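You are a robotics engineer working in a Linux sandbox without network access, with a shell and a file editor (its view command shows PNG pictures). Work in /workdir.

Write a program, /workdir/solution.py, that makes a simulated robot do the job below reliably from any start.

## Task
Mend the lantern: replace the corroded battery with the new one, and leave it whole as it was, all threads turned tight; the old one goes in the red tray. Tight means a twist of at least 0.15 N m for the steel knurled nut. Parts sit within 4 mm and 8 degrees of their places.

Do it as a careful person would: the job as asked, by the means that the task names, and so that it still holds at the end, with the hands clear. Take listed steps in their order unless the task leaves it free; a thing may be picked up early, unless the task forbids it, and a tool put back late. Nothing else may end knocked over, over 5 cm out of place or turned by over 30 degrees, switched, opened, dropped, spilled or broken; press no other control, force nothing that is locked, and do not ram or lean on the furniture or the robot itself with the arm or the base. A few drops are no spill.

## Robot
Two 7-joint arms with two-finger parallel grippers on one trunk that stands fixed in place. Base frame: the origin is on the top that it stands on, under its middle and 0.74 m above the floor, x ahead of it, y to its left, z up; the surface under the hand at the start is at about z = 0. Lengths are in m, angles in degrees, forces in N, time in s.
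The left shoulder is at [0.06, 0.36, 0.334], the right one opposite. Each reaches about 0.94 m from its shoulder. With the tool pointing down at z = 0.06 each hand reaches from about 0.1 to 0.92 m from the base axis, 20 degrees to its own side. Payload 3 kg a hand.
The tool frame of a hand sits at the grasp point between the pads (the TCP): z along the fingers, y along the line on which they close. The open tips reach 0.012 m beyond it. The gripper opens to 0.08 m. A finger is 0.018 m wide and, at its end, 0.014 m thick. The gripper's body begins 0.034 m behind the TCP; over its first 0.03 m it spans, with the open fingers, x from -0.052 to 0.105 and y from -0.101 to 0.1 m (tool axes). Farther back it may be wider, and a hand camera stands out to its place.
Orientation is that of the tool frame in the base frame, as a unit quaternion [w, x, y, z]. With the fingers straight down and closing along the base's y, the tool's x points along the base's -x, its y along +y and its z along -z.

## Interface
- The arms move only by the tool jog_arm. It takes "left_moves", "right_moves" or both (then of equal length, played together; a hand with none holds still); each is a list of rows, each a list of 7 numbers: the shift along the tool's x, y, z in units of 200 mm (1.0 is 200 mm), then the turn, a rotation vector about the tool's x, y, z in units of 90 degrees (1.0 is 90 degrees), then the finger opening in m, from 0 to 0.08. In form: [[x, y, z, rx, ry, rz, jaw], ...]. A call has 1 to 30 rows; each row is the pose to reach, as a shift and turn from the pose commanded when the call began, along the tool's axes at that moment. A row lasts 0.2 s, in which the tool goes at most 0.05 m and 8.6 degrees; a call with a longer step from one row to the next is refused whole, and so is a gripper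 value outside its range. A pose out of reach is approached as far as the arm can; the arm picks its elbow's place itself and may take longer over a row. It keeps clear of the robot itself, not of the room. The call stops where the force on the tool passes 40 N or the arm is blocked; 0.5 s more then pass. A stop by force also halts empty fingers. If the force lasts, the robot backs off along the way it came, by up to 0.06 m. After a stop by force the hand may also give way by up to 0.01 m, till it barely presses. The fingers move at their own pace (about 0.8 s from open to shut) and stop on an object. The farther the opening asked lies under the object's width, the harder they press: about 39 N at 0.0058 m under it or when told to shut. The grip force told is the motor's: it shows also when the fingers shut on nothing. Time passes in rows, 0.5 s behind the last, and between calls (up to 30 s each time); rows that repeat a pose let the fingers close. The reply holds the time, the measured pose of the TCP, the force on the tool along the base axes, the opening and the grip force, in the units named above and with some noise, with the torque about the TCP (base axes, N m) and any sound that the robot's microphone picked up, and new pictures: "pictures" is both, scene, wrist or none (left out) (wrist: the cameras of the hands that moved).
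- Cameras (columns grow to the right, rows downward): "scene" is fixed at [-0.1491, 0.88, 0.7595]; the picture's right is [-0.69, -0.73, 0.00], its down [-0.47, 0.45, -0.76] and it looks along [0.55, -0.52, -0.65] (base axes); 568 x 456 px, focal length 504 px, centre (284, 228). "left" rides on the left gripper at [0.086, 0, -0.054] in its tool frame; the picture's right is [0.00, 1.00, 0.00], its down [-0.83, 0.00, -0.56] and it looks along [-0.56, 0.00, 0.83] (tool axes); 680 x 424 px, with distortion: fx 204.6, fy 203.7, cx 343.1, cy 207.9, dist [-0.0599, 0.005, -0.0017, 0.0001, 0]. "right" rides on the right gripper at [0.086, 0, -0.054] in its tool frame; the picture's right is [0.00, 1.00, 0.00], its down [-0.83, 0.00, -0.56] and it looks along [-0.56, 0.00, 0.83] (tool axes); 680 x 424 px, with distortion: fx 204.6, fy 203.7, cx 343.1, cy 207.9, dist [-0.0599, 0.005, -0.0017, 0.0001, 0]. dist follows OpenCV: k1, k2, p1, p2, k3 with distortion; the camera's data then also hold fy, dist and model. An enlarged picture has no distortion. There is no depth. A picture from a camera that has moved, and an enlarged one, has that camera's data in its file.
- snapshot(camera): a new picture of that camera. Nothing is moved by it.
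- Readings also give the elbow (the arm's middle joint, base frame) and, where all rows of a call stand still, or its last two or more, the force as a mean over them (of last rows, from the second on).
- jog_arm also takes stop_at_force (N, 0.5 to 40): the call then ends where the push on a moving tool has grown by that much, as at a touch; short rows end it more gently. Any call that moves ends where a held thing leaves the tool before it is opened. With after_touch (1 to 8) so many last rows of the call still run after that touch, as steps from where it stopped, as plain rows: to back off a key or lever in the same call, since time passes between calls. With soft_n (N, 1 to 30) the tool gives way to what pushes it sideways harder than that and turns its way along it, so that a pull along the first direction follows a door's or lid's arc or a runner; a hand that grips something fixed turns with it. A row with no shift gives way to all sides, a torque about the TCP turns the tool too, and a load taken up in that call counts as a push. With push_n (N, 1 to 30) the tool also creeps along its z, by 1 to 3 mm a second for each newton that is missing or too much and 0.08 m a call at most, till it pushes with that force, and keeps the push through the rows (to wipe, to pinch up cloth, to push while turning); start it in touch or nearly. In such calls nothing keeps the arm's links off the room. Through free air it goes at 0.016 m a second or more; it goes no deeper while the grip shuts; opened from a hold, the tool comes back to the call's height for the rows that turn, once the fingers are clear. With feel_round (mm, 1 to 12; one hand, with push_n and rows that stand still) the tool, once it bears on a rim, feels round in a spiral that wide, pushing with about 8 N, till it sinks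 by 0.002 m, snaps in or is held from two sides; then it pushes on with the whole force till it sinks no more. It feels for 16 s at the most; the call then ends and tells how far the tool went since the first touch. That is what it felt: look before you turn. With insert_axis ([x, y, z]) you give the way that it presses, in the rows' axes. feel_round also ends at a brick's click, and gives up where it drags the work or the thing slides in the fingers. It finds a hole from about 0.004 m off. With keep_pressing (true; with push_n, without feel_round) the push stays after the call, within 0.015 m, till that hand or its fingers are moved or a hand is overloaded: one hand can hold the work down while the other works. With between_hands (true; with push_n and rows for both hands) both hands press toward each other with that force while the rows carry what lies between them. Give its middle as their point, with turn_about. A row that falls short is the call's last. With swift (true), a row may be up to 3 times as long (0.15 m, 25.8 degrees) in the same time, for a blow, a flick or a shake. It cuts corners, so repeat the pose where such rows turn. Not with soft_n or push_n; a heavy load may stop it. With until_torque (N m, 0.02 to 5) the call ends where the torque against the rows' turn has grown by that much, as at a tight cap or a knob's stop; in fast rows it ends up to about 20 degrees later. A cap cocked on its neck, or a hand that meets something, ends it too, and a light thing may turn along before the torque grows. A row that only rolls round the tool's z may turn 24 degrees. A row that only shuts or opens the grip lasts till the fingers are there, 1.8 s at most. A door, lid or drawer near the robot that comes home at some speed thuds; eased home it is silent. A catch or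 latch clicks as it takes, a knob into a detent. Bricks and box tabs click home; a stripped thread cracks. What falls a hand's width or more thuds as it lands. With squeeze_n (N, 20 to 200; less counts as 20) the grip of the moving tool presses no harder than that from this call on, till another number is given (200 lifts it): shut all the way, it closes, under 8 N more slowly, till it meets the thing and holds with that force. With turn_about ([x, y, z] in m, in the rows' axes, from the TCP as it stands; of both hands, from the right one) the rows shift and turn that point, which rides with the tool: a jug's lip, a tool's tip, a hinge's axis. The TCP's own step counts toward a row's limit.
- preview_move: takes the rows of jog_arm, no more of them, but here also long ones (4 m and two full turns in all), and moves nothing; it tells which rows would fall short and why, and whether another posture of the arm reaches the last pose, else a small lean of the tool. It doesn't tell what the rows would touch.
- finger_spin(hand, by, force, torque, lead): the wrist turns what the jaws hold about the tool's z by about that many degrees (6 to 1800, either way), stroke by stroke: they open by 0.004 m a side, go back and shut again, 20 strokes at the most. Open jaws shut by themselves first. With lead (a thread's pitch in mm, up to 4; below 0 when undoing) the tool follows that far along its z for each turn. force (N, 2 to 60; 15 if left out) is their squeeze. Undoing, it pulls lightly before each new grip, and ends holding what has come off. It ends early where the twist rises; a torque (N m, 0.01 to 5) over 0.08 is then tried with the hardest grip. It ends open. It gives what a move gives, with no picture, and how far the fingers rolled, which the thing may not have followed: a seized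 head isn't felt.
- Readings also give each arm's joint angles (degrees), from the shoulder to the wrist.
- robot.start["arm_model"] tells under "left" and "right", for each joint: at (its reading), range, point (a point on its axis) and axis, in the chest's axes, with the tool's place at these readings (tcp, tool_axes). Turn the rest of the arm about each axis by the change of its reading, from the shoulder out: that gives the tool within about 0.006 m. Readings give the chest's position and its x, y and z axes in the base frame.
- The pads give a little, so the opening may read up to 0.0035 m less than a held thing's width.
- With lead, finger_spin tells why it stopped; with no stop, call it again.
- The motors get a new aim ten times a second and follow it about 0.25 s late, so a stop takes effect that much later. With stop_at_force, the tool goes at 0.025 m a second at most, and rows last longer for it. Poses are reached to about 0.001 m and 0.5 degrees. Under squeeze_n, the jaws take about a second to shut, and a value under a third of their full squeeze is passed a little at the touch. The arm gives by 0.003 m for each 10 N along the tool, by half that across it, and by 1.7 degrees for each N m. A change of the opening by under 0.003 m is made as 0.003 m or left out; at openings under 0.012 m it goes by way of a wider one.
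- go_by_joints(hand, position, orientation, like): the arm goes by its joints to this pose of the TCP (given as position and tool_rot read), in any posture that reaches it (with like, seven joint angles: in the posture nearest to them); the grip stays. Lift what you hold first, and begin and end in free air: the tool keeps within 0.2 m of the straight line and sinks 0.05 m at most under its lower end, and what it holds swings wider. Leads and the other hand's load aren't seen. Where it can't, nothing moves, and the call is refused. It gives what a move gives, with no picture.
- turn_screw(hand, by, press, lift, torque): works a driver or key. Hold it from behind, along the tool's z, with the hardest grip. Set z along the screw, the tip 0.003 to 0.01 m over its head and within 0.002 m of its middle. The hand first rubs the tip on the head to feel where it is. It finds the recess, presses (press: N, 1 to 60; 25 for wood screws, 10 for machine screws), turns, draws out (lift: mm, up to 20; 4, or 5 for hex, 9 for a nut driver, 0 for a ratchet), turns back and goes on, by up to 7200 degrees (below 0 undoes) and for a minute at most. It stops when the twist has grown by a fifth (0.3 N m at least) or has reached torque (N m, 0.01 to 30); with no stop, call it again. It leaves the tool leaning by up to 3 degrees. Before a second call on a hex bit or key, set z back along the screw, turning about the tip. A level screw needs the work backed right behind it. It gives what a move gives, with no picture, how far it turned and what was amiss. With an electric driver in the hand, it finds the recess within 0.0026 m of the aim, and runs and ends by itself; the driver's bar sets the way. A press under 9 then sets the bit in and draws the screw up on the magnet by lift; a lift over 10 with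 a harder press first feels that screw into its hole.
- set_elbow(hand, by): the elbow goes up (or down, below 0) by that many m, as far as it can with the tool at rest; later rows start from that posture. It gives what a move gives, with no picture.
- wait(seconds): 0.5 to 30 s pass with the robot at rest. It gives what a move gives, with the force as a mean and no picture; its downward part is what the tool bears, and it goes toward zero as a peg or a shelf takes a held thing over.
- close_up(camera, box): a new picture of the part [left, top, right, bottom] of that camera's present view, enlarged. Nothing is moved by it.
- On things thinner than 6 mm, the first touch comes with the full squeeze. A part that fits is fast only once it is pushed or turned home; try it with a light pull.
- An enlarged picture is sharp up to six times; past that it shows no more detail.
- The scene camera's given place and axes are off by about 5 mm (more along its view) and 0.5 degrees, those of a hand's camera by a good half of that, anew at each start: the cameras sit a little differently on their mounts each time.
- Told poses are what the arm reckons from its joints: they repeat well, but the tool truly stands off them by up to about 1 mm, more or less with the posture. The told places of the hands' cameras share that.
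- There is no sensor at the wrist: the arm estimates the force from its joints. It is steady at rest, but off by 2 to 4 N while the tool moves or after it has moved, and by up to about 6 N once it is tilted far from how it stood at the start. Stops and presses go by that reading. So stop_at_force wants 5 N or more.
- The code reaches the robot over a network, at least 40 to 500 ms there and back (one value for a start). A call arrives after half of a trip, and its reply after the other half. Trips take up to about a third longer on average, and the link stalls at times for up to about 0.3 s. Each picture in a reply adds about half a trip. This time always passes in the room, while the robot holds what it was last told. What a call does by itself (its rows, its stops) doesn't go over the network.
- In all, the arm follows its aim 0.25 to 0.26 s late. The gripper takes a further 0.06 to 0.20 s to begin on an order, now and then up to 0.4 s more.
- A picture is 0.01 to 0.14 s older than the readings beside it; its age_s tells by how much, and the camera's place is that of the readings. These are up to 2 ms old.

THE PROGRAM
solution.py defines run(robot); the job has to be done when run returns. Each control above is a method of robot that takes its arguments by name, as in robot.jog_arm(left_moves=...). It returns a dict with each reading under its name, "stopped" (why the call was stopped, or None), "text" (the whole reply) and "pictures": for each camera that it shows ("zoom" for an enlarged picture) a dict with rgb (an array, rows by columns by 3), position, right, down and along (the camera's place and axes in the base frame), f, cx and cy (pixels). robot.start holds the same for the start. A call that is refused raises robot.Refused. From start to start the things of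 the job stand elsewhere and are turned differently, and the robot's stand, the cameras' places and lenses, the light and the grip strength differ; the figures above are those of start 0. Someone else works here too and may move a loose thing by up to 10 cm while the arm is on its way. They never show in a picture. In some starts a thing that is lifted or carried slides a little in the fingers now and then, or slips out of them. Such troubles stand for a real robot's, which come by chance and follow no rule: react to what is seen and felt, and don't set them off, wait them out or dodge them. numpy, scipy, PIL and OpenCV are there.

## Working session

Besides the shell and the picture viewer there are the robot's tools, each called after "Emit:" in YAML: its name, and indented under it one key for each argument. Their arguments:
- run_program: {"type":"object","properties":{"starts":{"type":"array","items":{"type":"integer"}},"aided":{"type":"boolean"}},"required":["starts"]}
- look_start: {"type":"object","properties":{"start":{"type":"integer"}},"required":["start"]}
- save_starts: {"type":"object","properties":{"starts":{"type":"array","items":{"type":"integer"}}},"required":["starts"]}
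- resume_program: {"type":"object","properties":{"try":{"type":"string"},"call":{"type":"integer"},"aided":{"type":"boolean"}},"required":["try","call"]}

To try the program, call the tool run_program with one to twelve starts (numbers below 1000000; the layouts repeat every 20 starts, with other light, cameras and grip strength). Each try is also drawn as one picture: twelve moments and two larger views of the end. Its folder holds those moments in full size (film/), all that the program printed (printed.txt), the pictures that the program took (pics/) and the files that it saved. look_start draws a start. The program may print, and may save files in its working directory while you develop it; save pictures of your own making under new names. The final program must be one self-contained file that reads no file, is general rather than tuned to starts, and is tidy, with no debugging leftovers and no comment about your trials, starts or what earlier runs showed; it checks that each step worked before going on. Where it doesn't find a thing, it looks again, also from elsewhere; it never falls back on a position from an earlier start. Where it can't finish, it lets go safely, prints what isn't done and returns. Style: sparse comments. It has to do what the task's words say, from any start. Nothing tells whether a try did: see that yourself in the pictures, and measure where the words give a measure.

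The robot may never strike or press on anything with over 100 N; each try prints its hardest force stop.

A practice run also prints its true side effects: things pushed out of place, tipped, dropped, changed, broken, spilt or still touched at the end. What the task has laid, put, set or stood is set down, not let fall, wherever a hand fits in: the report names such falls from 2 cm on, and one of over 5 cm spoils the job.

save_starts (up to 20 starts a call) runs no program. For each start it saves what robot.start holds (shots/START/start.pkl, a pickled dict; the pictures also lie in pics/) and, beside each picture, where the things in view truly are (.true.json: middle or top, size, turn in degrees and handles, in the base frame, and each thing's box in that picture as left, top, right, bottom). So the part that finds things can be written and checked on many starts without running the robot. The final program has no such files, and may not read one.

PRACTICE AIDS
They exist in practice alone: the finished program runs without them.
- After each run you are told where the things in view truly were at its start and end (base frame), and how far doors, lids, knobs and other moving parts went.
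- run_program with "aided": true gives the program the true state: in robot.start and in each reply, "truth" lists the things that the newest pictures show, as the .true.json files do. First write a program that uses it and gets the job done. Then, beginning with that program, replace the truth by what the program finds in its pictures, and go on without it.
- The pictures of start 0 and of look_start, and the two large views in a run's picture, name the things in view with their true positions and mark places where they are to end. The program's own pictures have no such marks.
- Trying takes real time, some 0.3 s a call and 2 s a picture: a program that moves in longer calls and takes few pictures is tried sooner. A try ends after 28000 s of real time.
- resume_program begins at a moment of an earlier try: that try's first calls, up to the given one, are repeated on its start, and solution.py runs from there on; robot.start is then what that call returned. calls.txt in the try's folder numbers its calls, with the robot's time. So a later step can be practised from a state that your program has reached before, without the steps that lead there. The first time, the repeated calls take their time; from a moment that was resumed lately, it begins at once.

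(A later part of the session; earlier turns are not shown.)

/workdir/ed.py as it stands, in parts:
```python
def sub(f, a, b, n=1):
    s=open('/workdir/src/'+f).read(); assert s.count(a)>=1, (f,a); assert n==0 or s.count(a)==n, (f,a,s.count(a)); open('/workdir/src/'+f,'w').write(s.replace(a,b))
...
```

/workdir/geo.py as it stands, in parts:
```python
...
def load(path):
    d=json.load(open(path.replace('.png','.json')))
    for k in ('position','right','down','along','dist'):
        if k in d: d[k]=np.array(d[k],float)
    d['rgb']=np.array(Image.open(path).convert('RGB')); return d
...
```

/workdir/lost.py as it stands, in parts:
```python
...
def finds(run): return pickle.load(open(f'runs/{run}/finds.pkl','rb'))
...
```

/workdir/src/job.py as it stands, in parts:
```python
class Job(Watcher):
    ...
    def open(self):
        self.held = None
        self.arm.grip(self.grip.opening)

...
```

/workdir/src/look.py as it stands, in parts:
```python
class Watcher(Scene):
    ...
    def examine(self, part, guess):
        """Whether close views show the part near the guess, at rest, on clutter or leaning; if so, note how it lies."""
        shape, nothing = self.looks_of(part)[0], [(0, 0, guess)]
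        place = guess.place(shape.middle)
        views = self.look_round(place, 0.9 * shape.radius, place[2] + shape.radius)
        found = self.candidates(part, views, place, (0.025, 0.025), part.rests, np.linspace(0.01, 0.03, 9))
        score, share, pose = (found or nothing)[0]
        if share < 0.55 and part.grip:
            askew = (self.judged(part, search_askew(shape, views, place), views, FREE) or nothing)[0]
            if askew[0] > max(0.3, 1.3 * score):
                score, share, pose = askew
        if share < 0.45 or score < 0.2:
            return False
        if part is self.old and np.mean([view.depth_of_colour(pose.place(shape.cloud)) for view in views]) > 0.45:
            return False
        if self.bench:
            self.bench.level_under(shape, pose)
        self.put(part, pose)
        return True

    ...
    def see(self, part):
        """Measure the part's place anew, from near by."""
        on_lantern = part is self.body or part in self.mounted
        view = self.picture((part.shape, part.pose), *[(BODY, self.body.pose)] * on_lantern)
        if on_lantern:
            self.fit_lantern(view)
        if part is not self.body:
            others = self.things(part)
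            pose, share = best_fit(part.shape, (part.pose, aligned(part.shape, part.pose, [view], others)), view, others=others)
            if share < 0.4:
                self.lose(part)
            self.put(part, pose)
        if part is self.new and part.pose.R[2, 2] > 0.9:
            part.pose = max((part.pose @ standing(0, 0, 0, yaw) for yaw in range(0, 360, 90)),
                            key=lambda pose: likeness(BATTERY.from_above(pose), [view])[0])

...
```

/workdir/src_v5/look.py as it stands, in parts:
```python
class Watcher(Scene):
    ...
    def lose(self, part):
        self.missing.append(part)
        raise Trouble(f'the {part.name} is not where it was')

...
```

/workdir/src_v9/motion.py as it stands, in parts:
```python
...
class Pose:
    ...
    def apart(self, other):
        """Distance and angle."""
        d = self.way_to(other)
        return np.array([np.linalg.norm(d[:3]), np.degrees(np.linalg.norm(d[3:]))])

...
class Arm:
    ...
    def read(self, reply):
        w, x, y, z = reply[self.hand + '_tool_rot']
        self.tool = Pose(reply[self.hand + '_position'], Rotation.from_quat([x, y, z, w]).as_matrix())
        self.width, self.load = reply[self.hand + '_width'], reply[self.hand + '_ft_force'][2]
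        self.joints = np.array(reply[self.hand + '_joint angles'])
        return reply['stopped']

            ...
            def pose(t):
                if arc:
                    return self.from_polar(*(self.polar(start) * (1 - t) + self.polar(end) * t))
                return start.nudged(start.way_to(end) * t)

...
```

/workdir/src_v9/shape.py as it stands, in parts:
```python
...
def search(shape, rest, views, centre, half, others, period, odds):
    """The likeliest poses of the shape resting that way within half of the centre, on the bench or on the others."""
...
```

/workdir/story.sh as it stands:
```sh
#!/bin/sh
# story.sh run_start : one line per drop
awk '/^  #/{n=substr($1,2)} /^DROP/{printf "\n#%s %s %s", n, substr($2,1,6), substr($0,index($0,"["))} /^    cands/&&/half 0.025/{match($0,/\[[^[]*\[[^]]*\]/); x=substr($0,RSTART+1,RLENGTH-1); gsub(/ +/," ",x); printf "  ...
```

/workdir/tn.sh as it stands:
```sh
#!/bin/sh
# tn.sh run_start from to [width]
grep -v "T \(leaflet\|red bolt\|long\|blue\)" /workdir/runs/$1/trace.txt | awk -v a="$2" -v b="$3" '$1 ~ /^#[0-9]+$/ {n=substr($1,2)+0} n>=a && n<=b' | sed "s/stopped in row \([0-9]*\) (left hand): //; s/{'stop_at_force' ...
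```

```bash
cd /workdir && ./tn.sh 046_start263 92 112 200; echo ----; ./tn.sh 046_start262 308 322 170
```

```text
  #92 t220 jog9  [0.3593, 0.6306, 0.1877] yaw -139.8 tilt 0.5 f [0.5, 0.2, -0.4] w 0.0209 q [-29 -10 -14]  
  #93 t226 jog4 sf15 [0.3602, 0.6296, 0.0561] yaw -139.8 tilt 0.3 f [-0.2, -0.5, 0.6] w 0.0209 q [-32  14  -8]  
  #94 t230 jog24 sf6 [0.3608, 0.6298, 0.0159] yaw -139.8 tilt 0.3 f [0.3, -0.1, -0.1] w 0.0209 q [-37  22  -2] STOP touch 
  #95 t232 jog2  [0.3608, 0.6298, 0.0159] yaw -139.8 tilt 0.3 f [0.2, -0.1, 0.0] w 0.0289 q [-37  22  -2]  
  #96 t233 jog4  [0.3605, 0.6297, 0.0754] yaw -139.8 tilt 0.2 f [-0.2, -0.3, 0.6] w 0.0289 q [-34  10  -7]  
  #97 close_up [272, 168, 408, 252]
    fit NUT see [0.361  0.6297 0.    ] yaw -147.3 tilt 0.0 moved [ 1.1 -0.3  0. ] -7.3 share 0.91 
REMOVE nut t233
TAKE_OFF nut t233
  #98 t237 jog12  [0.3785, 0.3864, 0.2068] yaw -80.8 tilt 0.5 f [0.4, 0.6, 0.1] w 0.0289 q [-21 -30  20]  
  #99 t238 jog1 sf15 [0.3787, 0.3869, 0.2068] yaw -81.1 tilt 0.5 f [0.7, 0.2, -0.1] w 0.0289 q [-21 -30  20]  
  #100 close_up [156, 42, 482, 246]
    fit LIDDED fit_lantern [0.373  0.4291 0.    ] yaw -80.9 tilt 0.0 moved [ 0.3 -0.   0. ] -0.1 share 0.86 
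    fit NUT see [0.3799 0.3862 0.131 ] yaw -81.0 tilt 0.0 moved [ 0.1 -0.4  0. ] -0.1 share 0.92 
  #101 t240 jog1  [0.3801, 0.3862, 0.1921] yaw -81.1 tilt 0.4 f [-0.7, 0.6, 0.0] w 0.0289 q [-21 -28  20]  
  #102 t243 jog12 sf7 [0.3797, 0.3864, 0.1466] yaw -81.0 tilt 0.3 f [-0.8, 0.2, 0.9] w 0.0289 q [-22 -18  21]  
WRENCH nut t243
  #103 t245 jog5  [0.3796, 0.3861, 0.147] yaw -121.1 tilt 0.3 f [0.3, 0.1, 0.8] w 0.0289 q [-14 -17  12]  
  #104 t246 jog2  [0.3797, 0.3861, 0.147] yaw -121.1 tilt 0.3 f [0.0, -0.4, 1.0] w 0.0206 q [-14 -17  12]  
  #105 t249 jog7  [0.3802, 0.3859, 0.1453] yaw -121.3 tilt 0.0 f [-0.8, 0.0, 1.3] w 0.0206 q [-14 -17  12] STOP the force on the tool passed i stops so far: 1, the hardest at 40 N
!! Trouble the force on the tool passed its limit at 40 N (the readings are from after the stop); the commanded pose is now the measured one
RECOVER t249
FREE_HAND t249
  #106 t250 jog1  [0.3802, 0.3859, 0.1453] yaw -121.2 tilt 0.1 f [-1.1, -0.7, 1.1] w 0.0206 q [-14 -17  12]  stops so far: 1, the hardest at 40 N
  #107 t251 jog2  [0.3803, 0.3859, 0.1452] yaw -121.2 tilt 0.1 f [0.0, -1.1, 0.6] w 0.0287 q [-14 -17  12]  stops so far: 1, the hardest at 40 N
  #108 t253 jog4  [0.3804, 0.3861, 0.1853] yaw -121.2 tilt 0.1 f [0.2, 0.3, -0.4] w 0.0287 q [-13 -25  11]  stops so far: 1, the hardest at 40 N
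REMOVE nut t253
TAKE_OFF nut t253
  #109 t255 jog7  [0.3804, 0.386, 0.2065] yaw -80.8 tilt 0.1 f [0.8, 0.3, 0.4] w 0.0287 q [-20 -30  19]  stops so far: 1, the hardest at 40 N
  #110 t256 jog1 sf15 [0.3804, 0.3859, 0.2065] yaw -81.1 tilt 0.1 f [0.6, 0.3, 0.5] w 0.0287 q [-20 -30  19]  stops so far: 1, the hardest at 40 N
  #111 close_up [151, 40, 480, 245]
    fit LIDDED fit_lantern [0.3733 0.4288 0.    ] yaw -80.3 tilt 0.0 moved [ 0.2 -0.3  0. ] 0.6 share 0.86 
    fit NUT see [0.3806 0.386  0.131 ] yaw -81.0 tilt 0.0 moved [ 0. -0.  0.] -0.7 share 0.84 
  #112 t258 jog1  [0.3808, 0.386, 0.1918] yaw -81.1 tilt 0.1 f [0.2, 0.4, 0.1] w 0.0287 q [-20 -27  19]  stops so far: 1, the hardest at 40 N
----
  #308 t756 jog3  [0.3761, 0.4169, 0.2227] yaw 27.7 tilt 0.3 f [-0.9, 0.6, -0.5] w 0.0281 q [-32 -34  25]  
  #309 close_up [166, 58, 528, 284]
    fit LIDDED fit_lantern [ 0.3763  0.4169 -0.    ] yaw -62.2 tilt 0.0 moved [-0.6 -0.3  0. ] 0.2 share 0.73 
    fit HANDLE see [0.3761 0.4166 0.125 ] yaw -62.1 tilt 0.0 moved [-0.2 -0.2  0. ] 0.1 share 0.95 
REFIT nut t756
PICK_UP nut t756
SET_RIGHT nut t756
    grip plain [ 0.  0. 16.] w 0.0215 lean 0 effort 0.01 0.4s
LIFT nut t756
  #310 t764 jog22  [0.3702, 0.6203, 0.1671] yaw -132.7 tilt 0.3 f [-0.8, 0.6, -1.0] w 0.0281 q [-24  -7 -17]  
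  #311 t768 jog3 sf15 [0.3699, 0.6204, 0.0759] yaw -132.5 tilt 0.4 f [-1.6, 1.5, 0.2] w 0.0281 q [-24  10 -14]  
  #312 close_up [280, 166, 416, 251]
    fit NUT see [0.3703 0.6205 0.    ] yaw -127.5 tilt 0.0 moved [-0.2  0.3  0. ] 5.1 share 0.91 
  #313 t770 jog1  [0.3697, 0.6207, 0.0613] yaw -127.5 tilt 0.3 f [-0.7, 0.1, -0.3] w 0.0281 q [-26  13 -12]  
  #314 t773 jog12 sf7 [0.3701, 0.6202, 0.0162] yaw -127.5 tilt 0.2 f [-0.7, 0.9, -0.1] w 0.0281 q [-31  22  -5]  
  #315 t774 jog2  [0.3702, 0.6203, 0.016] yaw -127.2 tilt 0.1 f [0.4, 1.3, 0.0] w 0.0 q [-31  22  -6]  
!! Trouble the nut is not between the fingers
RECOVER t774
FREE_HAND t774
  #316 t775 jog1  [0.3702, 0.6203, 0.016] yaw -127.2 tilt 0.1 f [0.2, 1.3, 0.1] w 0.0 q [-31  22  -6]  
  #317 t777 jog2  [0.3702, 0.6203, 0.016] yaw -127.2 tilt 0.1 f [0.2, 1.2, -0.2] w 0.008 q [-31  22  -6]  
  #318 t779 jog4  [0.3699, 0.6203, 0.056] yaw -127.2 tilt 0.1 f [-0.4, 0.2, 0.2] w 0.008 q [-26  14 -11]  
FIND nut t779
  #319 t781 jog9  [0.415, 0.6738, 0.3305] yaw -129.9 tilt 0.2 f [-0.8, 1.1, 0.2] w 0.008 q [-21 -13 -19]  
  #320 close_up [128, 18, 557, 285]
  #321 t786 jog16  [0.3013, 0.6317, 0.3297] yaw -9.8 tilt 0.2 f [-1.3, 0.4, -0.8] w 0.008 q [-44 -33  -4]  
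  #322 close_up [156, 53, 510, 274]
```

```bash
cd /workdir && head -30 t36.py; python3 t36.py 046 2>&1 | cut -c1-200 | tail -30
```

```text
import glob,re,numpy as np
rows=[]
for d in sorted(glob.glob('runs/042_start*')):
    try: L=open(d+'/trace.txt').read().split('\n')
    except: continue
    sessions=[];cur=None;stroke=None;load=0
    for l in L:
        if l.startswith('SCREW_ON'): cur=[];sessions.append(cur);stroke=None
        elif l.startswith('WRENCH'):
            if cur is not None: stroke=[];cur.append(stroke)
        elif re.match(r'[A-Z!]',l): cur=None;stroke=None
        elif l.startswith('  #') and ' f [' in l:
            load=float(re.search(r' f \[([^]]*)\]',l)[1].split(',')[2])
        elif 'fit_lantern' in l and stroke is not None and load>12:
            stroke.append(-float(re.search(r'moved \[[^]]*\] (\S+)',l)[1]))
    for s in sessions:
        if not s: continue
        tot=sum(sum(k) for k in s)
        rows.append((d[5:],s,tot))
print(len(rows))
T=np.array([r[2] for r in rows]); print(np.percentile(T,[10,50,75,90,95,99,100]))
for n,s,t in rows:
    print(n,'%.0f'%t,' | '.join(' '.join('%.0f'%x if abs(x)>0.7 else '.' for x in k) for k in s))
print()
pre=[(sum(k[1:]),n,k) for n,s,t in rows for k in s[:-1]]
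print(len(pre),np.round(sorted(p[0] for p in pre)[-60:],1))
24
[ 8.48  13.95  15.9   18.03  21.32  21.877 21.9  ]
042_start221 14 . . . . . . . . . | . . 3 2 8
042_start221 16 . . . . . . . . . | 2 2 . . 5 8
042_start222 13 . . . . . . . . 1 | 1 . 1 2 9
042_start222 10 . . . . . . . . . | 2 2 6
042_start223 11 . . . . . . . 4 8
042_start223 15 . . . . . . . . . | 2 2 . . 2 8
042_start224 11 . . . . . . . 3 8
042_start224 16 . . . . . . . . . | 2 2 4 . . 8
042_start225 15 . . . . . . . . . | . . 2 4 . . 2 7
042_start225 16 . . . . . . . . . | . 3 3 . 2 7
042_start226 22 . . . . . . . . . | . . 4 . . 5 4 8
042_start226 22 . . . . . . . . . | 2 2 2 . 3 5 8
042_start227 10 . . . . . . . . . | . . . . 2 . 2 6
042_start227 15 . . . . . . . . . | 3 1 . 2 . . 3 6
042_start228 12 . . . . . . . . . | . . 3 . 2 8
042_start228 17 . . . . . . . . . | 1 2 . . 4 9
042_start229 10 . . . . . . . . . | . 4 . . 6
042_start229 15 . . | . . . . . . . . . | 3 3 . 2 6
042_start235 8 1 . . . . . . . 7
042_start235 19 . . . . . . . . . | 2 3 1 4 8
042_start238 11 . . . . . . . . . | . . . 4 3 6
042_start238 8 . . . . . | . . . . . . 2 5
042_start239 6 . . . . . . . 6
042_start239 9 . . . 1 . 8

20 [-0.8 -0.7 -0.7 -0.5 -0.4 -0.1  0.   0.2  0.3  0.3  0.4  0.5  0.5  0.5
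  0.6  0.8  1.1  1.1  1.3  1.3]
```

```bash
cd /workdir && sed -i "s#glob.glob('runs/042_start\*')#glob.glob('runs/%s_start*'%sys.argv[1])#; s/^import glob,re/import sys,glob,re/" t36.py && python3 t36.py 046 | cut -c1-120 | head -27; cat > t43.py <<'EOF'
import glob,re,numpy as np
A=[]
for d in sorted(glob.glob('runs/04[236]_start*')+glob.glob('runs/03[16]_start*')):
    try: L=open(d+'/trace.txt').read().split('\n')
    except: continue
    loads=[]
    for i,l in enumerate(L):
        if l.startswith('WRENCH'):
            J=[x for x in L[i+1:i+8] if x.startswith('  #') and ' f [' in x]
            if len(J)>2:
                loads.append(40.0 if 'passed' in J[2] else float(re.search(r' f \[([^]]*)\]',J[2])[1].split(',')[2]))
    A+=loads
    if max(loads,default=0)>31: print(d[5:],loads)
print(np.percentile(A,[0,5,25,50,75,95,99,100]))
EOF
python3 t43.py; ./tn.sh 046_start263 113 122 150
```

```text
24
[ 6.32  11.45  14.35  17.15  17.47  21.273 22.4  ]
046_start260 13 . . . . . . . . . | . . . 3 . . 5 5
046_start260 13 . . . . . . . 4 8
046_start261 17 . . . . . . . . . | . . . . 1 3 3 4 6
046_start261 9 . . . . . . . . 1 | 1 5
046_start262 16 1 . . . . . . . 4 | . 2 2 8
046_start262 18 . . . . . . 2 4 2 | . 3 6
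046_start263 6 . . . . . . . . . | . . . . 1 5
046_start263 15 . . . . . . . . . | . 2 . 2 2 6
046_start264 10 . . . . . . . . . | . 3 . . 2 6
046_start264 9 . . . . . . . . 7
046_start265 7 . . . . . . . . . | . 6
046_start265 13 . . . . . . . . . | 1 . 2 1 3 5
046_start266 12 . . . . . . . 5 7
046_start266 22 . . . . . . . . 2 | 2 2 | . 2 2 2 9
046_start267 11 . . . . . . . 2 9
046_start267 11 . . . . . . 1 . 9
046_start268 4 . . . . . . . . . | . 5
046_start268 14 . . . . . . . . . | . 2 2 . 9
046_start269 10 . . . . . . . . . | . . . 2 8
046_start269 11 . . . . . . . . . | . . . . . . . . 9
046_start270 5 . . . . . . . . . | . 5
046_start270 14 . . . . . . . . . | 1 2 4 . . 7
046_start271 17 . . . . . . . . . | . . 2 2 . . 5 . . | . 8
046_start271 8 . . . . . . . . 6

046_start263 [24.2, 40.0, 24.7, 28.1, 25.1, 26.8, 26.6]
[19.3  21.8  23.5  24.6  26.2  27.9  29.38 40.  ]
  #113 t261 jog12 sf7 [0.3802, 0.3861, 0.147] yaw -81.1 tilt 0.1 f [1.1, -0.6, 0.8] w 0.0287 q [-21 -18  20]  stops so far: 1, the hardest at 40 N
WRENCH nut t261
  #114 t263 jog5  [0.3806, 0.3862, 0.1474] yaw -120.4 tilt 0.3 f [0.7, 0.0, 0.5] w 0.0287 q [-14 -17  12]  stops so far: 1, the hardest at 40 N
  #115 t264 jog2  [0.3804, 0.3862, 0.1473] yaw -120.3 tilt 0.3 f [0.4, -1.1, 1.4] w 0.0206 q [-14 -17  11]  stops so far: 1, the hardest at 40 N
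  #116 t266 jog7  [0.3813, 0.3864, 0.1452] yaw -120.4 tilt 0.0 f [-4.9, 1.7, 24.7] w 0.0208 q [-14 -16  11]  stops so far: 1, the hardest at 40 N
  #117 close_up [15, 45, 508, 353]
    fit LIDDED fit_lantern [0.3736 0.4289 0.    ] yaw -79.9 tilt 0.0 moved [0.3 0.1 0. ] 0.4 share 0.80 
  #118 t268 jog2  [0.3818, 0.3863, 0.1451] yaw -110.4 tilt 0.0 f [-7.3, -0.4, 25.6] w 0.0206 q [-17 -16  15]  stops so far: 1, the hardest at 40 N
  #119 close_up [34, 32, 531, 341]
    fit LIDDED fit_lantern [0.3738 0.4286 0.    ] yaw -79.7 tilt 0.0 moved [ 0.3 -0.3  0. ] 0.2 share 0.70 
  #120 t270 jog2  [0.382, 0.3863, 0.1451] yaw -100.4 tilt 0.1 f [-6.3, -3.2, 25.5] w 0.0206 q [-18 -17  17]  stops so far: 1, the hardest at 40 N
  #121 close_up [55, 25, 543, 330]
    fit LIDDED fit_lantern [0.3739 0.4285 0.    ] yaw -79.5 tilt 0.0 moved [ 0.1 -0.1  0. ] 0.3 share 0.71 
  #122 t273 jog2  [0.3822, 0.3863, 0.1451] yaw -90.2 tilt 0.2 f [-2.7, -1.6, 24.2] w 0.0206 q [-20 -17  18]  stops so far: 1, the hardest at 40 N
```

```bash
cd /workdir && for s in 263 265 268 270; do ./story.sh 046_start$s 900; done; ./tn.sh 046_start270 329 338 150 | grep -v "^[A-Z]"; echo; ./tn.sh 046_start268 319 333 150| grep -v "^[A-Z]"
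```

```text
 ML !105(stopped in row 7 (left hand): the ) !205(stopped in row 5 (left hand): the ) studs0.96 G {0.50 0.80 r0 [311 669 52]} !319(the handle is not between the fing) {0.61 0.81 r0 [328 200 22]}
 ML !180(stopped in row 6 (left hand): the ) studs0.89 G {0.60 0.95 r0 [430 188 52]}
 ML G {0.61 0.89 r0 [409 570 52]} !243(stopped in row 3 (left hand): the ) {0.62 0.91 r0 [404 573 52]} !267(stopped in row 4 (left hand): the ) {0.55 0.80 r0 [404 572 52]} !324(the hand met something at the hood) !332(the hood is not where it was) {0.84 0.97 r0 [345 690 23]} G {0.73 0.88 r0 [429 690 23]}
 ML !92(stopped in row 8 (left hand): the ) {0.64 0.72 r2 [347 216 7]} G {0.47 0.59 r1 [411 670 11]} G !140(the nut is not where it was) {0.43 0.58 r1 [402 242 11]} G {0.56 0.86 r0 [399 539 52]} !333(the arm fell short) K {0.34 0.48 r1 [403 243 11]} G {0.34 0.44 r1 [343 221 11]} !483(the nut is not where it was) {0.36 0.46 r1 [343 221 11]} G !503(the nut is not where it was) {0.44 0.58 r1 [354 303 11]} {0.47 0.58 r1 [355 303 11]} ML G !551(the nut is not where it was) {0.45 0.56 r1 [334 215 11]} G {0.61 0.68 r0 [380 208 7]}
  #329 t858 jog10  [0.3704, 0.6888, 0.1771] yaw -120.0 tilt 0.3 f [-0.7, 0.1, -0.2] w 0.0704 q [-132  -17   88]  
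  #330 t863 jog2 sf15 [0.3696, 0.6905, 0.1009] yaw -120.0 tilt 0.3 f [1.0, -0.1, -1.7] w 0.0704 q [-161  -24  120]  
  #331 close_up [195, 103, 498, 292]
    fit HOOD see [0.3709 0.6901 0.    ] yaw -120.1 tilt 0.0 moved [-0.   0.1  0. ] 0.0 share 0.99 
  #332 t864 jog1  [0.3706, 0.6904, 0.0853] yaw -120.0 tilt 0.3 f [1.2, 0.6, -0.6] w 0.0704 q [-164  -27  124]  
  #333 t867 jog12 sf7 [0.3718, 0.6894, 0.0498] yaw -119.9 tilt 0.5 f [0.7, 1.0, -0.2] w 0.0704 q [-164  -36  126]  left hand out of reach, approached 
!! Trouble the arm fell short
  #334 t868 jog1  [0.3718, 0.6894, 0.0499] yaw -119.9 tilt 0.5 f [0.7, 1.0, -0.2] w 0.0704 q [-164  -36  126]  
  #335 t870 jog2  [0.3718, 0.6894, 0.0499] yaw -119.9 tilt 0.5 f [0.7, 1.1, -0.1] w 0.0784 q [-164  -36  126]  
  #336 t872 jog5  [0.3718, 0.6891, 0.0891] yaw -119.9 tilt 0.5 f [1.7, -0.5, -3.4] w 0.0784 q [-157  -32  117]  
  #337 t874 jog8  [0.3725, 0.6878, 0.4007] yaw -119.9 tilt 0.4 f [0.3, -0.6, -3.0] w 0.0784 q [-114  -37   55]  
  #338 t879 go_0 {'hand': 'left', 'position': [0.437, 0.5097, 0.3534], 'orientation': [-0.001, 0.0, 1.0, 0.0], 'like': [-22.0, -25.9, 0.4, 141.8, 0.1,
    grip plain [ 0.  0. 40.] w 0.0580 lean 0 effort 1.06 0.1s

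  #319 close_up [143, 90, 492, 307]
    fit BODY fit_lantern [ 0.3711  0.4281 -0.    ] yaw -74.6 tilt 0.0 moved [ 0.1 -0.2  0. ] -0.1 share 0.82 
    fit BRIDGE see [0.3709 0.4286 0.105 ] yaw -74.5 tilt 0.0 moved [-0.2  0.5  0. ] 0.2 share 0.96 
    grip plain [ 0.  0. 40.] w 0.0580 lean 0 effort 0.01 0.1s
  #320 t691 jog9  [0.4111, 0.7013, 0.1777] yaw -19.9 tilt 0.3 f [0.3, 0.3, -1.2] w 0.0695 q [-141  -41   96]  
  #321 t695 jog2 sf15 [0.4111, 0.7001, 0.1003] yaw -19.9 tilt 0.3 f [1.5, -2.0, -1.0] w 0.0695 q [-151  -44  111]  
  #322 close_up [190, 104, 489, 290]
    fit HOOD see [0.4011 0.6925 0.    ] yaw -19.3 tilt 0.0 moved [-9.1 -7.6  0. ] 0.5 share 0.40 
  #323 t696 jog1  [0.4017, 0.693, 0.0853] yaw -19.5 tilt 0.3 f [-0.3, -1.3, -0.7] w 0.0695 q [-152  -44  113]  
  #324 t698 jog12 sf7 [0.4017, 0.6929, 0.0594] yaw -19.5 tilt 0.2 f [0.4, -2.9, -1.9] w 0.0695 q [-155  -46  118] STOP touch  
!! Trouble the hand met something at the hood
  #325 t699 jog1  [0.4017, 0.6929, 0.0595] yaw -19.6 tilt 0.2 f [0.2, -2.7, -1.9] w 0.0695 q [-155  -46  118]  
  #326 t700 jog2  [0.4016, 0.6929, 0.0596] yaw -19.5 tilt 0.2 f [0.6, -2.6, -1.5] w 0.0775 q [-155  -47  118]  
  #327 t702 jog5  [0.4021, 0.6918, 0.0995] yaw -19.5 tilt 0.2 f [0.2, -1.0, -1.1] w 0.0775 q [-149  -43  110]  
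  #328 t704 jog8  [0.4024, 0.6912, 0.4] yaw -19.5 tilt 0.2 f [0.1, 0.1, -0.7] w 0.0775 q [-123  -42   63]  
  #329 t708 go_0 {'hand': 'left', 'position': [0.3909, 0.5571, 0.4155], 'orientation': [0.0, 0.0, 1.0, 0.0], 'like': [-27.6, -31.5, -2.6, 137.1, -1.4,
    grip plain [ 0.  0. 40.] w 0.0580 lean 0 effort 1.04 0.1s
  #330 t711 jog10  [0.3994, 0.6922, 0.1266] yaw -19.2 tilt 0.2 f [-1.1, -2.5, -1.5] w 0.0695 q [-28  10 -15]  
  #331 t712 jog1 sf15 [0.3998, 0.692, 0.0997] yaw -19.0 tilt 0.3 f [0.7, -2.1, 0.1] w 0.0695 q [-29  14 -14]  
  #332 close_up [194, 107, 492, 293]
    fit HOOD see [0.4025 0.6918 0.    ] yaw -21.9 tilt 0.0 moved [ 1.4 -0.7  0. ] -2.5 share 0.03 
!! Trouble the hood is not where it was
  #333 t713 jog1  [0.3999, 0.6919, 0.0998] yaw -19.1 tilt 0.3 f [0.7, -2.0, 0.1] w 0.0695 q [-29  14 -14]  
```

```bash
cd /workdir && ./tn.sh 046_start270 92 580 170 | grep "NUT see\|cands nut\|parking\|grip [rs]\|!!\|FETCH" | cut -c1-175; cat > t44.py <<'EOF'
import glob,re,numpy as np,collections
S=collections.defaultdict(list)
for d in sorted(glob.glob('runs/04[2-6]_start*')+glob.glob('runs/03[1-9]_start*')+glob.glob('runs/02[7-9]_start*')):
    try: L=open(d+'/trace.txt').read().split('\n')
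    except: continue
    for i,l in enumerate(L):
        m=re.match(r'    fit (\w+) see \[(.*?)\] yaw \S+ tilt (\S+) moved \[(.*?)\] \S+ share (\S+)',l)
        if m:
            z=float(m[2].split()[2]); t=float(m[3]); mv=np.linalg.norm(np.array(m[4].split(),float))
            S[m[1],'lying' if t>20 else 'high' if z>0.004 else 'stands'].append((float(m[5]),round(mv)))
for k in sorted(S):
    v=sorted(S[k]); print(k,len(v),' '.join('%.2f/%d'%x for x in v if 0.3<x[0]<0.66)[:330])
EOF
python3 t44.py
```

```text
!! Trouble the held thing left the tool; the commanded pose is now the measured one
    cands nut half 0.13 4.4s [0.61 0.71 r2 [347 216   7]] [0.40 0.62 r1 [347 217  11]] [0.39 0.58 r1 [346 214  11]] [0.39 0.51 r0 [347 216   7]]
    cands nut half 0.025 0.9s [0.64 0.72 r2 [347 216   7]] [0.33 0.39 r0 [347 216   7]] [0.24 0.36 r1 [346 216  11]] [0.23 0.34 r1 [348 215  11]]
    grip regrasp [-1.  0. -6.] w 0.0215 lean 40 effort 0.27 2.1s
    parking [0.4113 0.6767 0.0106] rest 1 tip 20 lean 30 cz 0.0 effort 0.51 2.1s
    fit NUT see [0.3474 0.2159 0.014 ] yaw 110.5 tilt 180.0 moved [0.3 0.1 0. ] 5.7 share 0.78 
    fit NUT see [0.4122 0.6739 0.0106] yaw -102.5 tilt 90.0 moved [ 0.9 -2.8  0. ] -2.5 share 0.63 
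    cands nut half 0.025 0.8s [0.47 0.59 r1 [411 670  11]] [0.33 0.46 r1 [411 669  11]] [0.31 0.46 r0 [410 668   7]] [0.31 0.44 r1 [412 671  11]]
    grip regrasp [ 8.  0. 12.] w 0.0215 lean 10 effort 0.02 3.9s
    parking [0.3501 0.1698 0.    ] rest 0 tip 40 lean 40 cz 0.0 effort 0.34 3.9s
    fit NUT see [0.4122 0.6775 0.0106] yaw 52.2 tilt 90.0 moved [-0.4  0.4  0. ] 1.9 share 0.88 
    fit NUT see [0.3478 0.1789 0.    ] yaw -103.7 tilt 0.0 moved [-2.3  9.1  0. ] -3.7 share 0.02 
!! Trouble the nut is not where it was
    cands nut half 0.13 3.6s [0.47 0.64 r1 [403 242  11]] [0.36 0.56 r2 [403 243   7]] [0.31 0.45 r1 [402 242  11]] [0.27 0.42 r1 [402 243  11]]
    cands nut half 0.025 1.9s [0.43 0.58 r1 [402 242  11]] [0.43 0.57 r1 [403 243  11]] [0.35 0.56 r0 [401 242   7]] [0.33 0.47 r1 [401 242  11]]
    fit NUT see [0.3858 0.3633 0.131 ] yaw -88.7 tilt 0.0 moved [ 0.2 -0.2  0. ] -0.9 share 0.87 
    parking [0.4201 0.6298 0.    ] rest 0 tip 0 lean 0 cz 0.0 effort 0.00 0.9s
    fit NUT see [0.4209 0.6302 0.    ] yaw -5.4 tilt 0.0 moved [0.8 0.4 0. ] 14.6 share 0.91 
    parking [0.3501 0.1598 0.    ] rest 0 tip 0 lean 0 cz 0.0 effort 0.00 0.3s
    parking [0.3701 0.6898 0.    ] rest 0 tip 0 lean 0 cz 0.0 effort 0.06 0.4s
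    parking [0.1601 0.6598 0.    ] rest 0 tip 0 lean 0 cz 0.0 effort 0.00 0.8s
    grip regrasp [ 0. -3. 84.] w 0.0470 lean 20 effort 0.00 0.9s
    parking [0.4001 0.5398 0.    ] rest 0 tip 0 lean 20 cz 0.0 effort 0.00 0.9s
!! Trouble the arm fell short
    fit NUT see [0.4207 0.6301 0.    ] yaw -20.0 tilt 0.0 moved [-0.1 -0.1  0. ] 5.4 share 0.92 
    fit NUT see_hold [0.3888 0.3612 0.1848] yaw -84.5 tilt 0.4 moved [ 0.   0.  -0.2] 0.0 share 0.98 
    fit NUT see [0.3892 0.3583 0.131 ] yaw -92.4 tilt 0.0 moved [ 0.3 -0.1  0. ] 1.5 share 0.93 
    grip skew [-4.  6.  7.] w 0.0196 lean 0 effort 5.76 1.8s
    fit NUT see [0.4093 0.2374 0.0106] yaw 72.9 tilt 90.0 moved [ 1.6 -0.1  0. ] 4.9 share 0.49 
    cands nut half 0.025 1.7s [0.34 0.48 r1 [403 243  11]] [0.27 0.41 r1 [401 244  11]] [0.27 0.44 r2 [402 245   7]] [0.24 0.46 r2 [402 247  17]]
    grip regrasp [-4.  6.  7.] w 0.0140 lean 0 effort 5.76 2.7s
    parking [0.3389 0.2267 0.0106] rest 1 tip 0 lean 0 cz 0.0 effort 0.04 2.8s
    fit NUT see [0.4099 0.2443 0.0105] yaw 163.9 tilt 90.0 moved [-0.2  2.7  0. ] -1.8 share 0.89 
    fit NUT see [0.3394 0.2273 0.0106] yaw -81.1 tilt 90.0 moved [0.5 0.6 0. ] -1.1 share 0.80 
    cands nut half 0.025 0.7s [0.34 0.44 r1 [343 221  11]] [0.31 0.48 r2 [342 219   7]] [0.29 0.41 r1 [341 219  11]] [0.28 0.43 r0 [343 218   7]]
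!! Trouble the nut is not where it was
    cands nut half 0.13 1.8s [0.52 0.69 r1 [342 221  11]] [0.33 0.51 r2 [343 219   7]] [0.33 0.56 r0 [345 218   7]] [0.29 0.46 r1 [344 222  11]]
    cands nut half 0.025 0.8s [0.36 0.46 r1 [343 221  11]] [0.31 0.46 r1 [342 219  11]] [0.29 0.45 r0 [343 219   7]] [0.29 0.48 r2 [340 219   7]]
    grip regrasp [-7.  0. 15.] w 0.0215 lean 30 effort 0.00 4.1s
    parking [0.3801 0.2098 0.    ] rest 0 tip 30 lean 30 cz 0.0 effort 0.02 4.1s
    fit NUT see [0.3419 0.228  0.0105] yaw -83.1 tilt 90.0 moved [0. 0. 0.] 0.0 share 0.00 
!! Trouble the nut is not where it was
    cands nut half 0.13 1.8s [0.45 0.60 r1 [356 303  11]] [0.36 0.52 r1 [357 303  11]] [0.35 0.58 r2 [353 303   7]] [0.35 0.49 r1 [356 302  11]]
    cands nut half 0.025 1.4s [0.44 0.58 r1 [354 303  11]] [0.34 0.46 r1 [355 301  11]] [0.33 0.52 r2 [356 302   7]] [0.32 0.48 r0 [356 302   7]]
FETCH nut t1306
    cands nut half 0.025 1.3s [0.47 0.58 r1 [355 303  11]] [0.34 0.48 r1 [355 301  11]] [0.30 0.49 r2 [357 302   7]] [0.30 0.47 r0 [356 300   7]]
    grip regrasp [-5. -5.  7.] w 0.0140 lean 10 effort 0.51 3.3s
    parking [0.3113 0.2267 0.0106] rest 1 tip 0 lean 10 cz 0.0 effort 0.00 3.3s
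    fit NUT see [0.353  0.3106 0.0106] yaw -92.0 tilt 90.0 moved [-2.4  0.6  0. ] -1.6 share 0.74 
    fit NUT see [0.3195 0.225  0.0106] yaw -100.9 tilt 90.0 moved [ 8.1 -1.7  0. ] -0.9 share 0.33 
!! Trouble the nut is not where it was
    cands nut half 0.13 1.8s [0.33 0.50 r1 [334 216  11]] [0.33 0.50 r2 [332 215   7]] [0.32 0.53 r1 [336 216  11]] [0.31 0.53 r1 [333 212  11]]
    cands nut half 0.025 0.8s [0.45 0.56 r1 [334 215  11]] [0.38 0.54 r1 [333 213  11]] [0.33 0.53 r2 [334 215   7]] [0.31 0.49 r0 [334 214   7]]
    grip regrasp [-7.  0. 15.] w 0.0215 lean 30 effort 0.00 4.0s
    parking [0.3801 0.2098 0.    ] rest 0 tip 30 lean 30 cz 0.0 effort 0.02 4.1s
    fit NUT see [0.3356 0.222  0.0106] yaw -100.1 tilt 90.0 moved [0.3 0.  0. ] 4.4 share 0.55 
    fit NUT see [0.3802 0.2094 0.    ] yaw 54.3 tilt 0.0 moved [ 0.1 -0.4  0. ] -5.7 share 0.86 
('BATTERY', 'high') 183 
('BATTERY', 'lying') 7 
('BATTERY', 'stands') 385 0.60/2
('BRIDGE', 'high') 187 
('BRIDGE', 'lying') 15 
('BRIDGE', 'stands') 206 0.52/14
('HANDLE', 'high') 193 
('HANDLE', 'lying') 12 0.65/3
('HANDLE', 'stands') 204 0.34/15 0.37/12 0.44/9
('HOOD', 'high') 183 
('HOOD', 'lying') 4 
('HOOD', 'stands') 197 0.31/12 0.40/12 0.54/1
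('NUT', 'high') 390 0.43/0 0.43/0 0.46/0 0.47/0 0.47/0 0.47/1 0.48/0 0.48/0 0.48/1 0.48/10 0.49/0 0.49/0 0.49/0 0.51/0 0.51/1 0.54/0 0.54/2 0.55/0 0.58/0 0.58/0 0.60/0
('NUT', 'lying') 26 0.33/8 0.42/1 0.49/2 0.54/1 0.55/0 0.63/3
('NUT', 'stands') 390 0.45/1
('TRAY', 'stands') 91 0.46/1 0.47/0 0.47/0 0.47/1 0.47/2 0.48/2 0.49/1 0.49/1 0.51/1 0.51/3 0.52/2 0.52/2 0.53/2 0.53/3 0.54/1 0.54/1 0.54/3 0.55/1 0.55/2 0.55/3 0.56/1 0.56/2 0.56/2 0.56/2 0.57/1 0.57/2 0.57/3 0.57/3 0.58/1 0.58/2 0.59/1 0.59/2 0.59/3 0.60/3 0.61/2 0.61/3 0.61/4 0.62/3 0.64/0 0.65/1 0.65/1 0.65/2
```

```bash
cd /workdir && cat > t45.py <<'EOF'
import glob,re,numpy as np,collections,pickle
S=collections.defaultdict(list)
KEY={'nut':'knurled','lantern':'orange lantern','new battery':'new battery','corroded battery':'corroded','hood':'hood','handle':'handle','contact bridge':'bridge','red tray':'red tray'}
for d in sorted(glob.glob('runs/04[0-5]_start*')+glob.glob('runs/03[0-9]_start*')+glob.glob('runs/02[7-9]_start*')):
    try: L=[l for l in open(d+'/trace.txt').read().split('\n') if l.startswith('    cands')]; F=pickle.load(open(d+'/finds.pkl','rb'))
    except: continue
    if len(L)!=len(F): continue
    for l,f in zip(L,F):
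        m=re.match(r'    cands (.*) half 0.025 \S+ \[(\S+) (\S+) r(\d) \[(.*?)\]',l)
        if not m or not any(f['truth']): continue
        p=np.array(m[5].split(),float)/1000
        T=[np.array(t['centre']) for tt in f['truth'] for t in tt if KEY[m[1]] in t['name']]
        ok=any(np.linalg.norm((t-p)[:2])<0.012 for t in T)
        S[m[1],ok].append((round(float(m[2])+float(m[3]),2),m[2][1:],m[3][1:]))
for k in sorted(S):
    v=sorted(S[k],reverse=not k[1]); print(k,len(v),' '.join('%s/%s'%x[1:] for x in v[:9]))
EOF
python3 t45.py
```

```text
('contact bridge', False) 1 .21/.46
('contact bridge', True) 29 .19/.43 .30/.58 .43/.65 .48/.64 .55/.64 .57/.67 .57/.68 .57/.68 .58/.69
('corroded battery', False) 103 .46/.81 .12/.33 .14/.30 .14/.30 .14/.29 .13/.30 .14/.28 .13/.29 .14/.27
('corroded battery', True) 5 .24/.48 .25/.65 .28/.66 .27/.68 .29/.74
('handle', False) 23 .14/.32 .14/.31 .13/.31 .14/.29 .12/.27 .11/.28 .11/.27 .12/.25 .11/.26
('handle', True) 45 .11/.23 .11/.25 .12/.25 .12/.25 .12/.25 .12/.26 .13/.26 .13/.26 .13/.26
('hood', False) 2 .16/.28 .11/.19
('hood', True) 10 .12/.18 .32/.38 .63/.73 .73/.83 .74/.88 .76/.92 .82/.97 .84/.96 .84/.98
('lantern', True) 66 .36/.61 .35/.64 .41/.60 .40/.64 .42/.64 .43/.63 .42/.70 .42/.70 .45/.67
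('new battery', False) 4 .17/.34 .11/.23 .11/.21 .08/.19
('new battery', True) 30 .12/.21 .31/.52 .38/.65 .40/.67 .44/.65 .43/.67 .46/.68 .44/.72 .45/.72
('nut', False) 483 .13/.51 .16/.45 .18/.42 .20/.38 .19/.39 .19/.39 .17/.41 .20/.37 .19/.38
('nut', True) 59 .16/.38 .18/.42 .19/.44 .19/.46 .34/.41 .28/.49 .38/.44 .38/.45 .36/.50
```

```bash
cd /workdir && cp -r src src_v10 && cat > e10.py <<'EOF'
from ed import *
sub('look.py', """            if share < 0.4:
                self.lose(part)
""", """            if share < 0.4 + 15 * part.pose.apart(pose)[0]:
                self.lose(part)
""")
sub('look.py', "        if share < 0.45 or score < 0.2:\n", "        if score < 0.2 or share < 0.5 - score / 4:\n")
EOF
python3 e10.py && ./build.sh trace.py
```

```text
1794 solution.py
```

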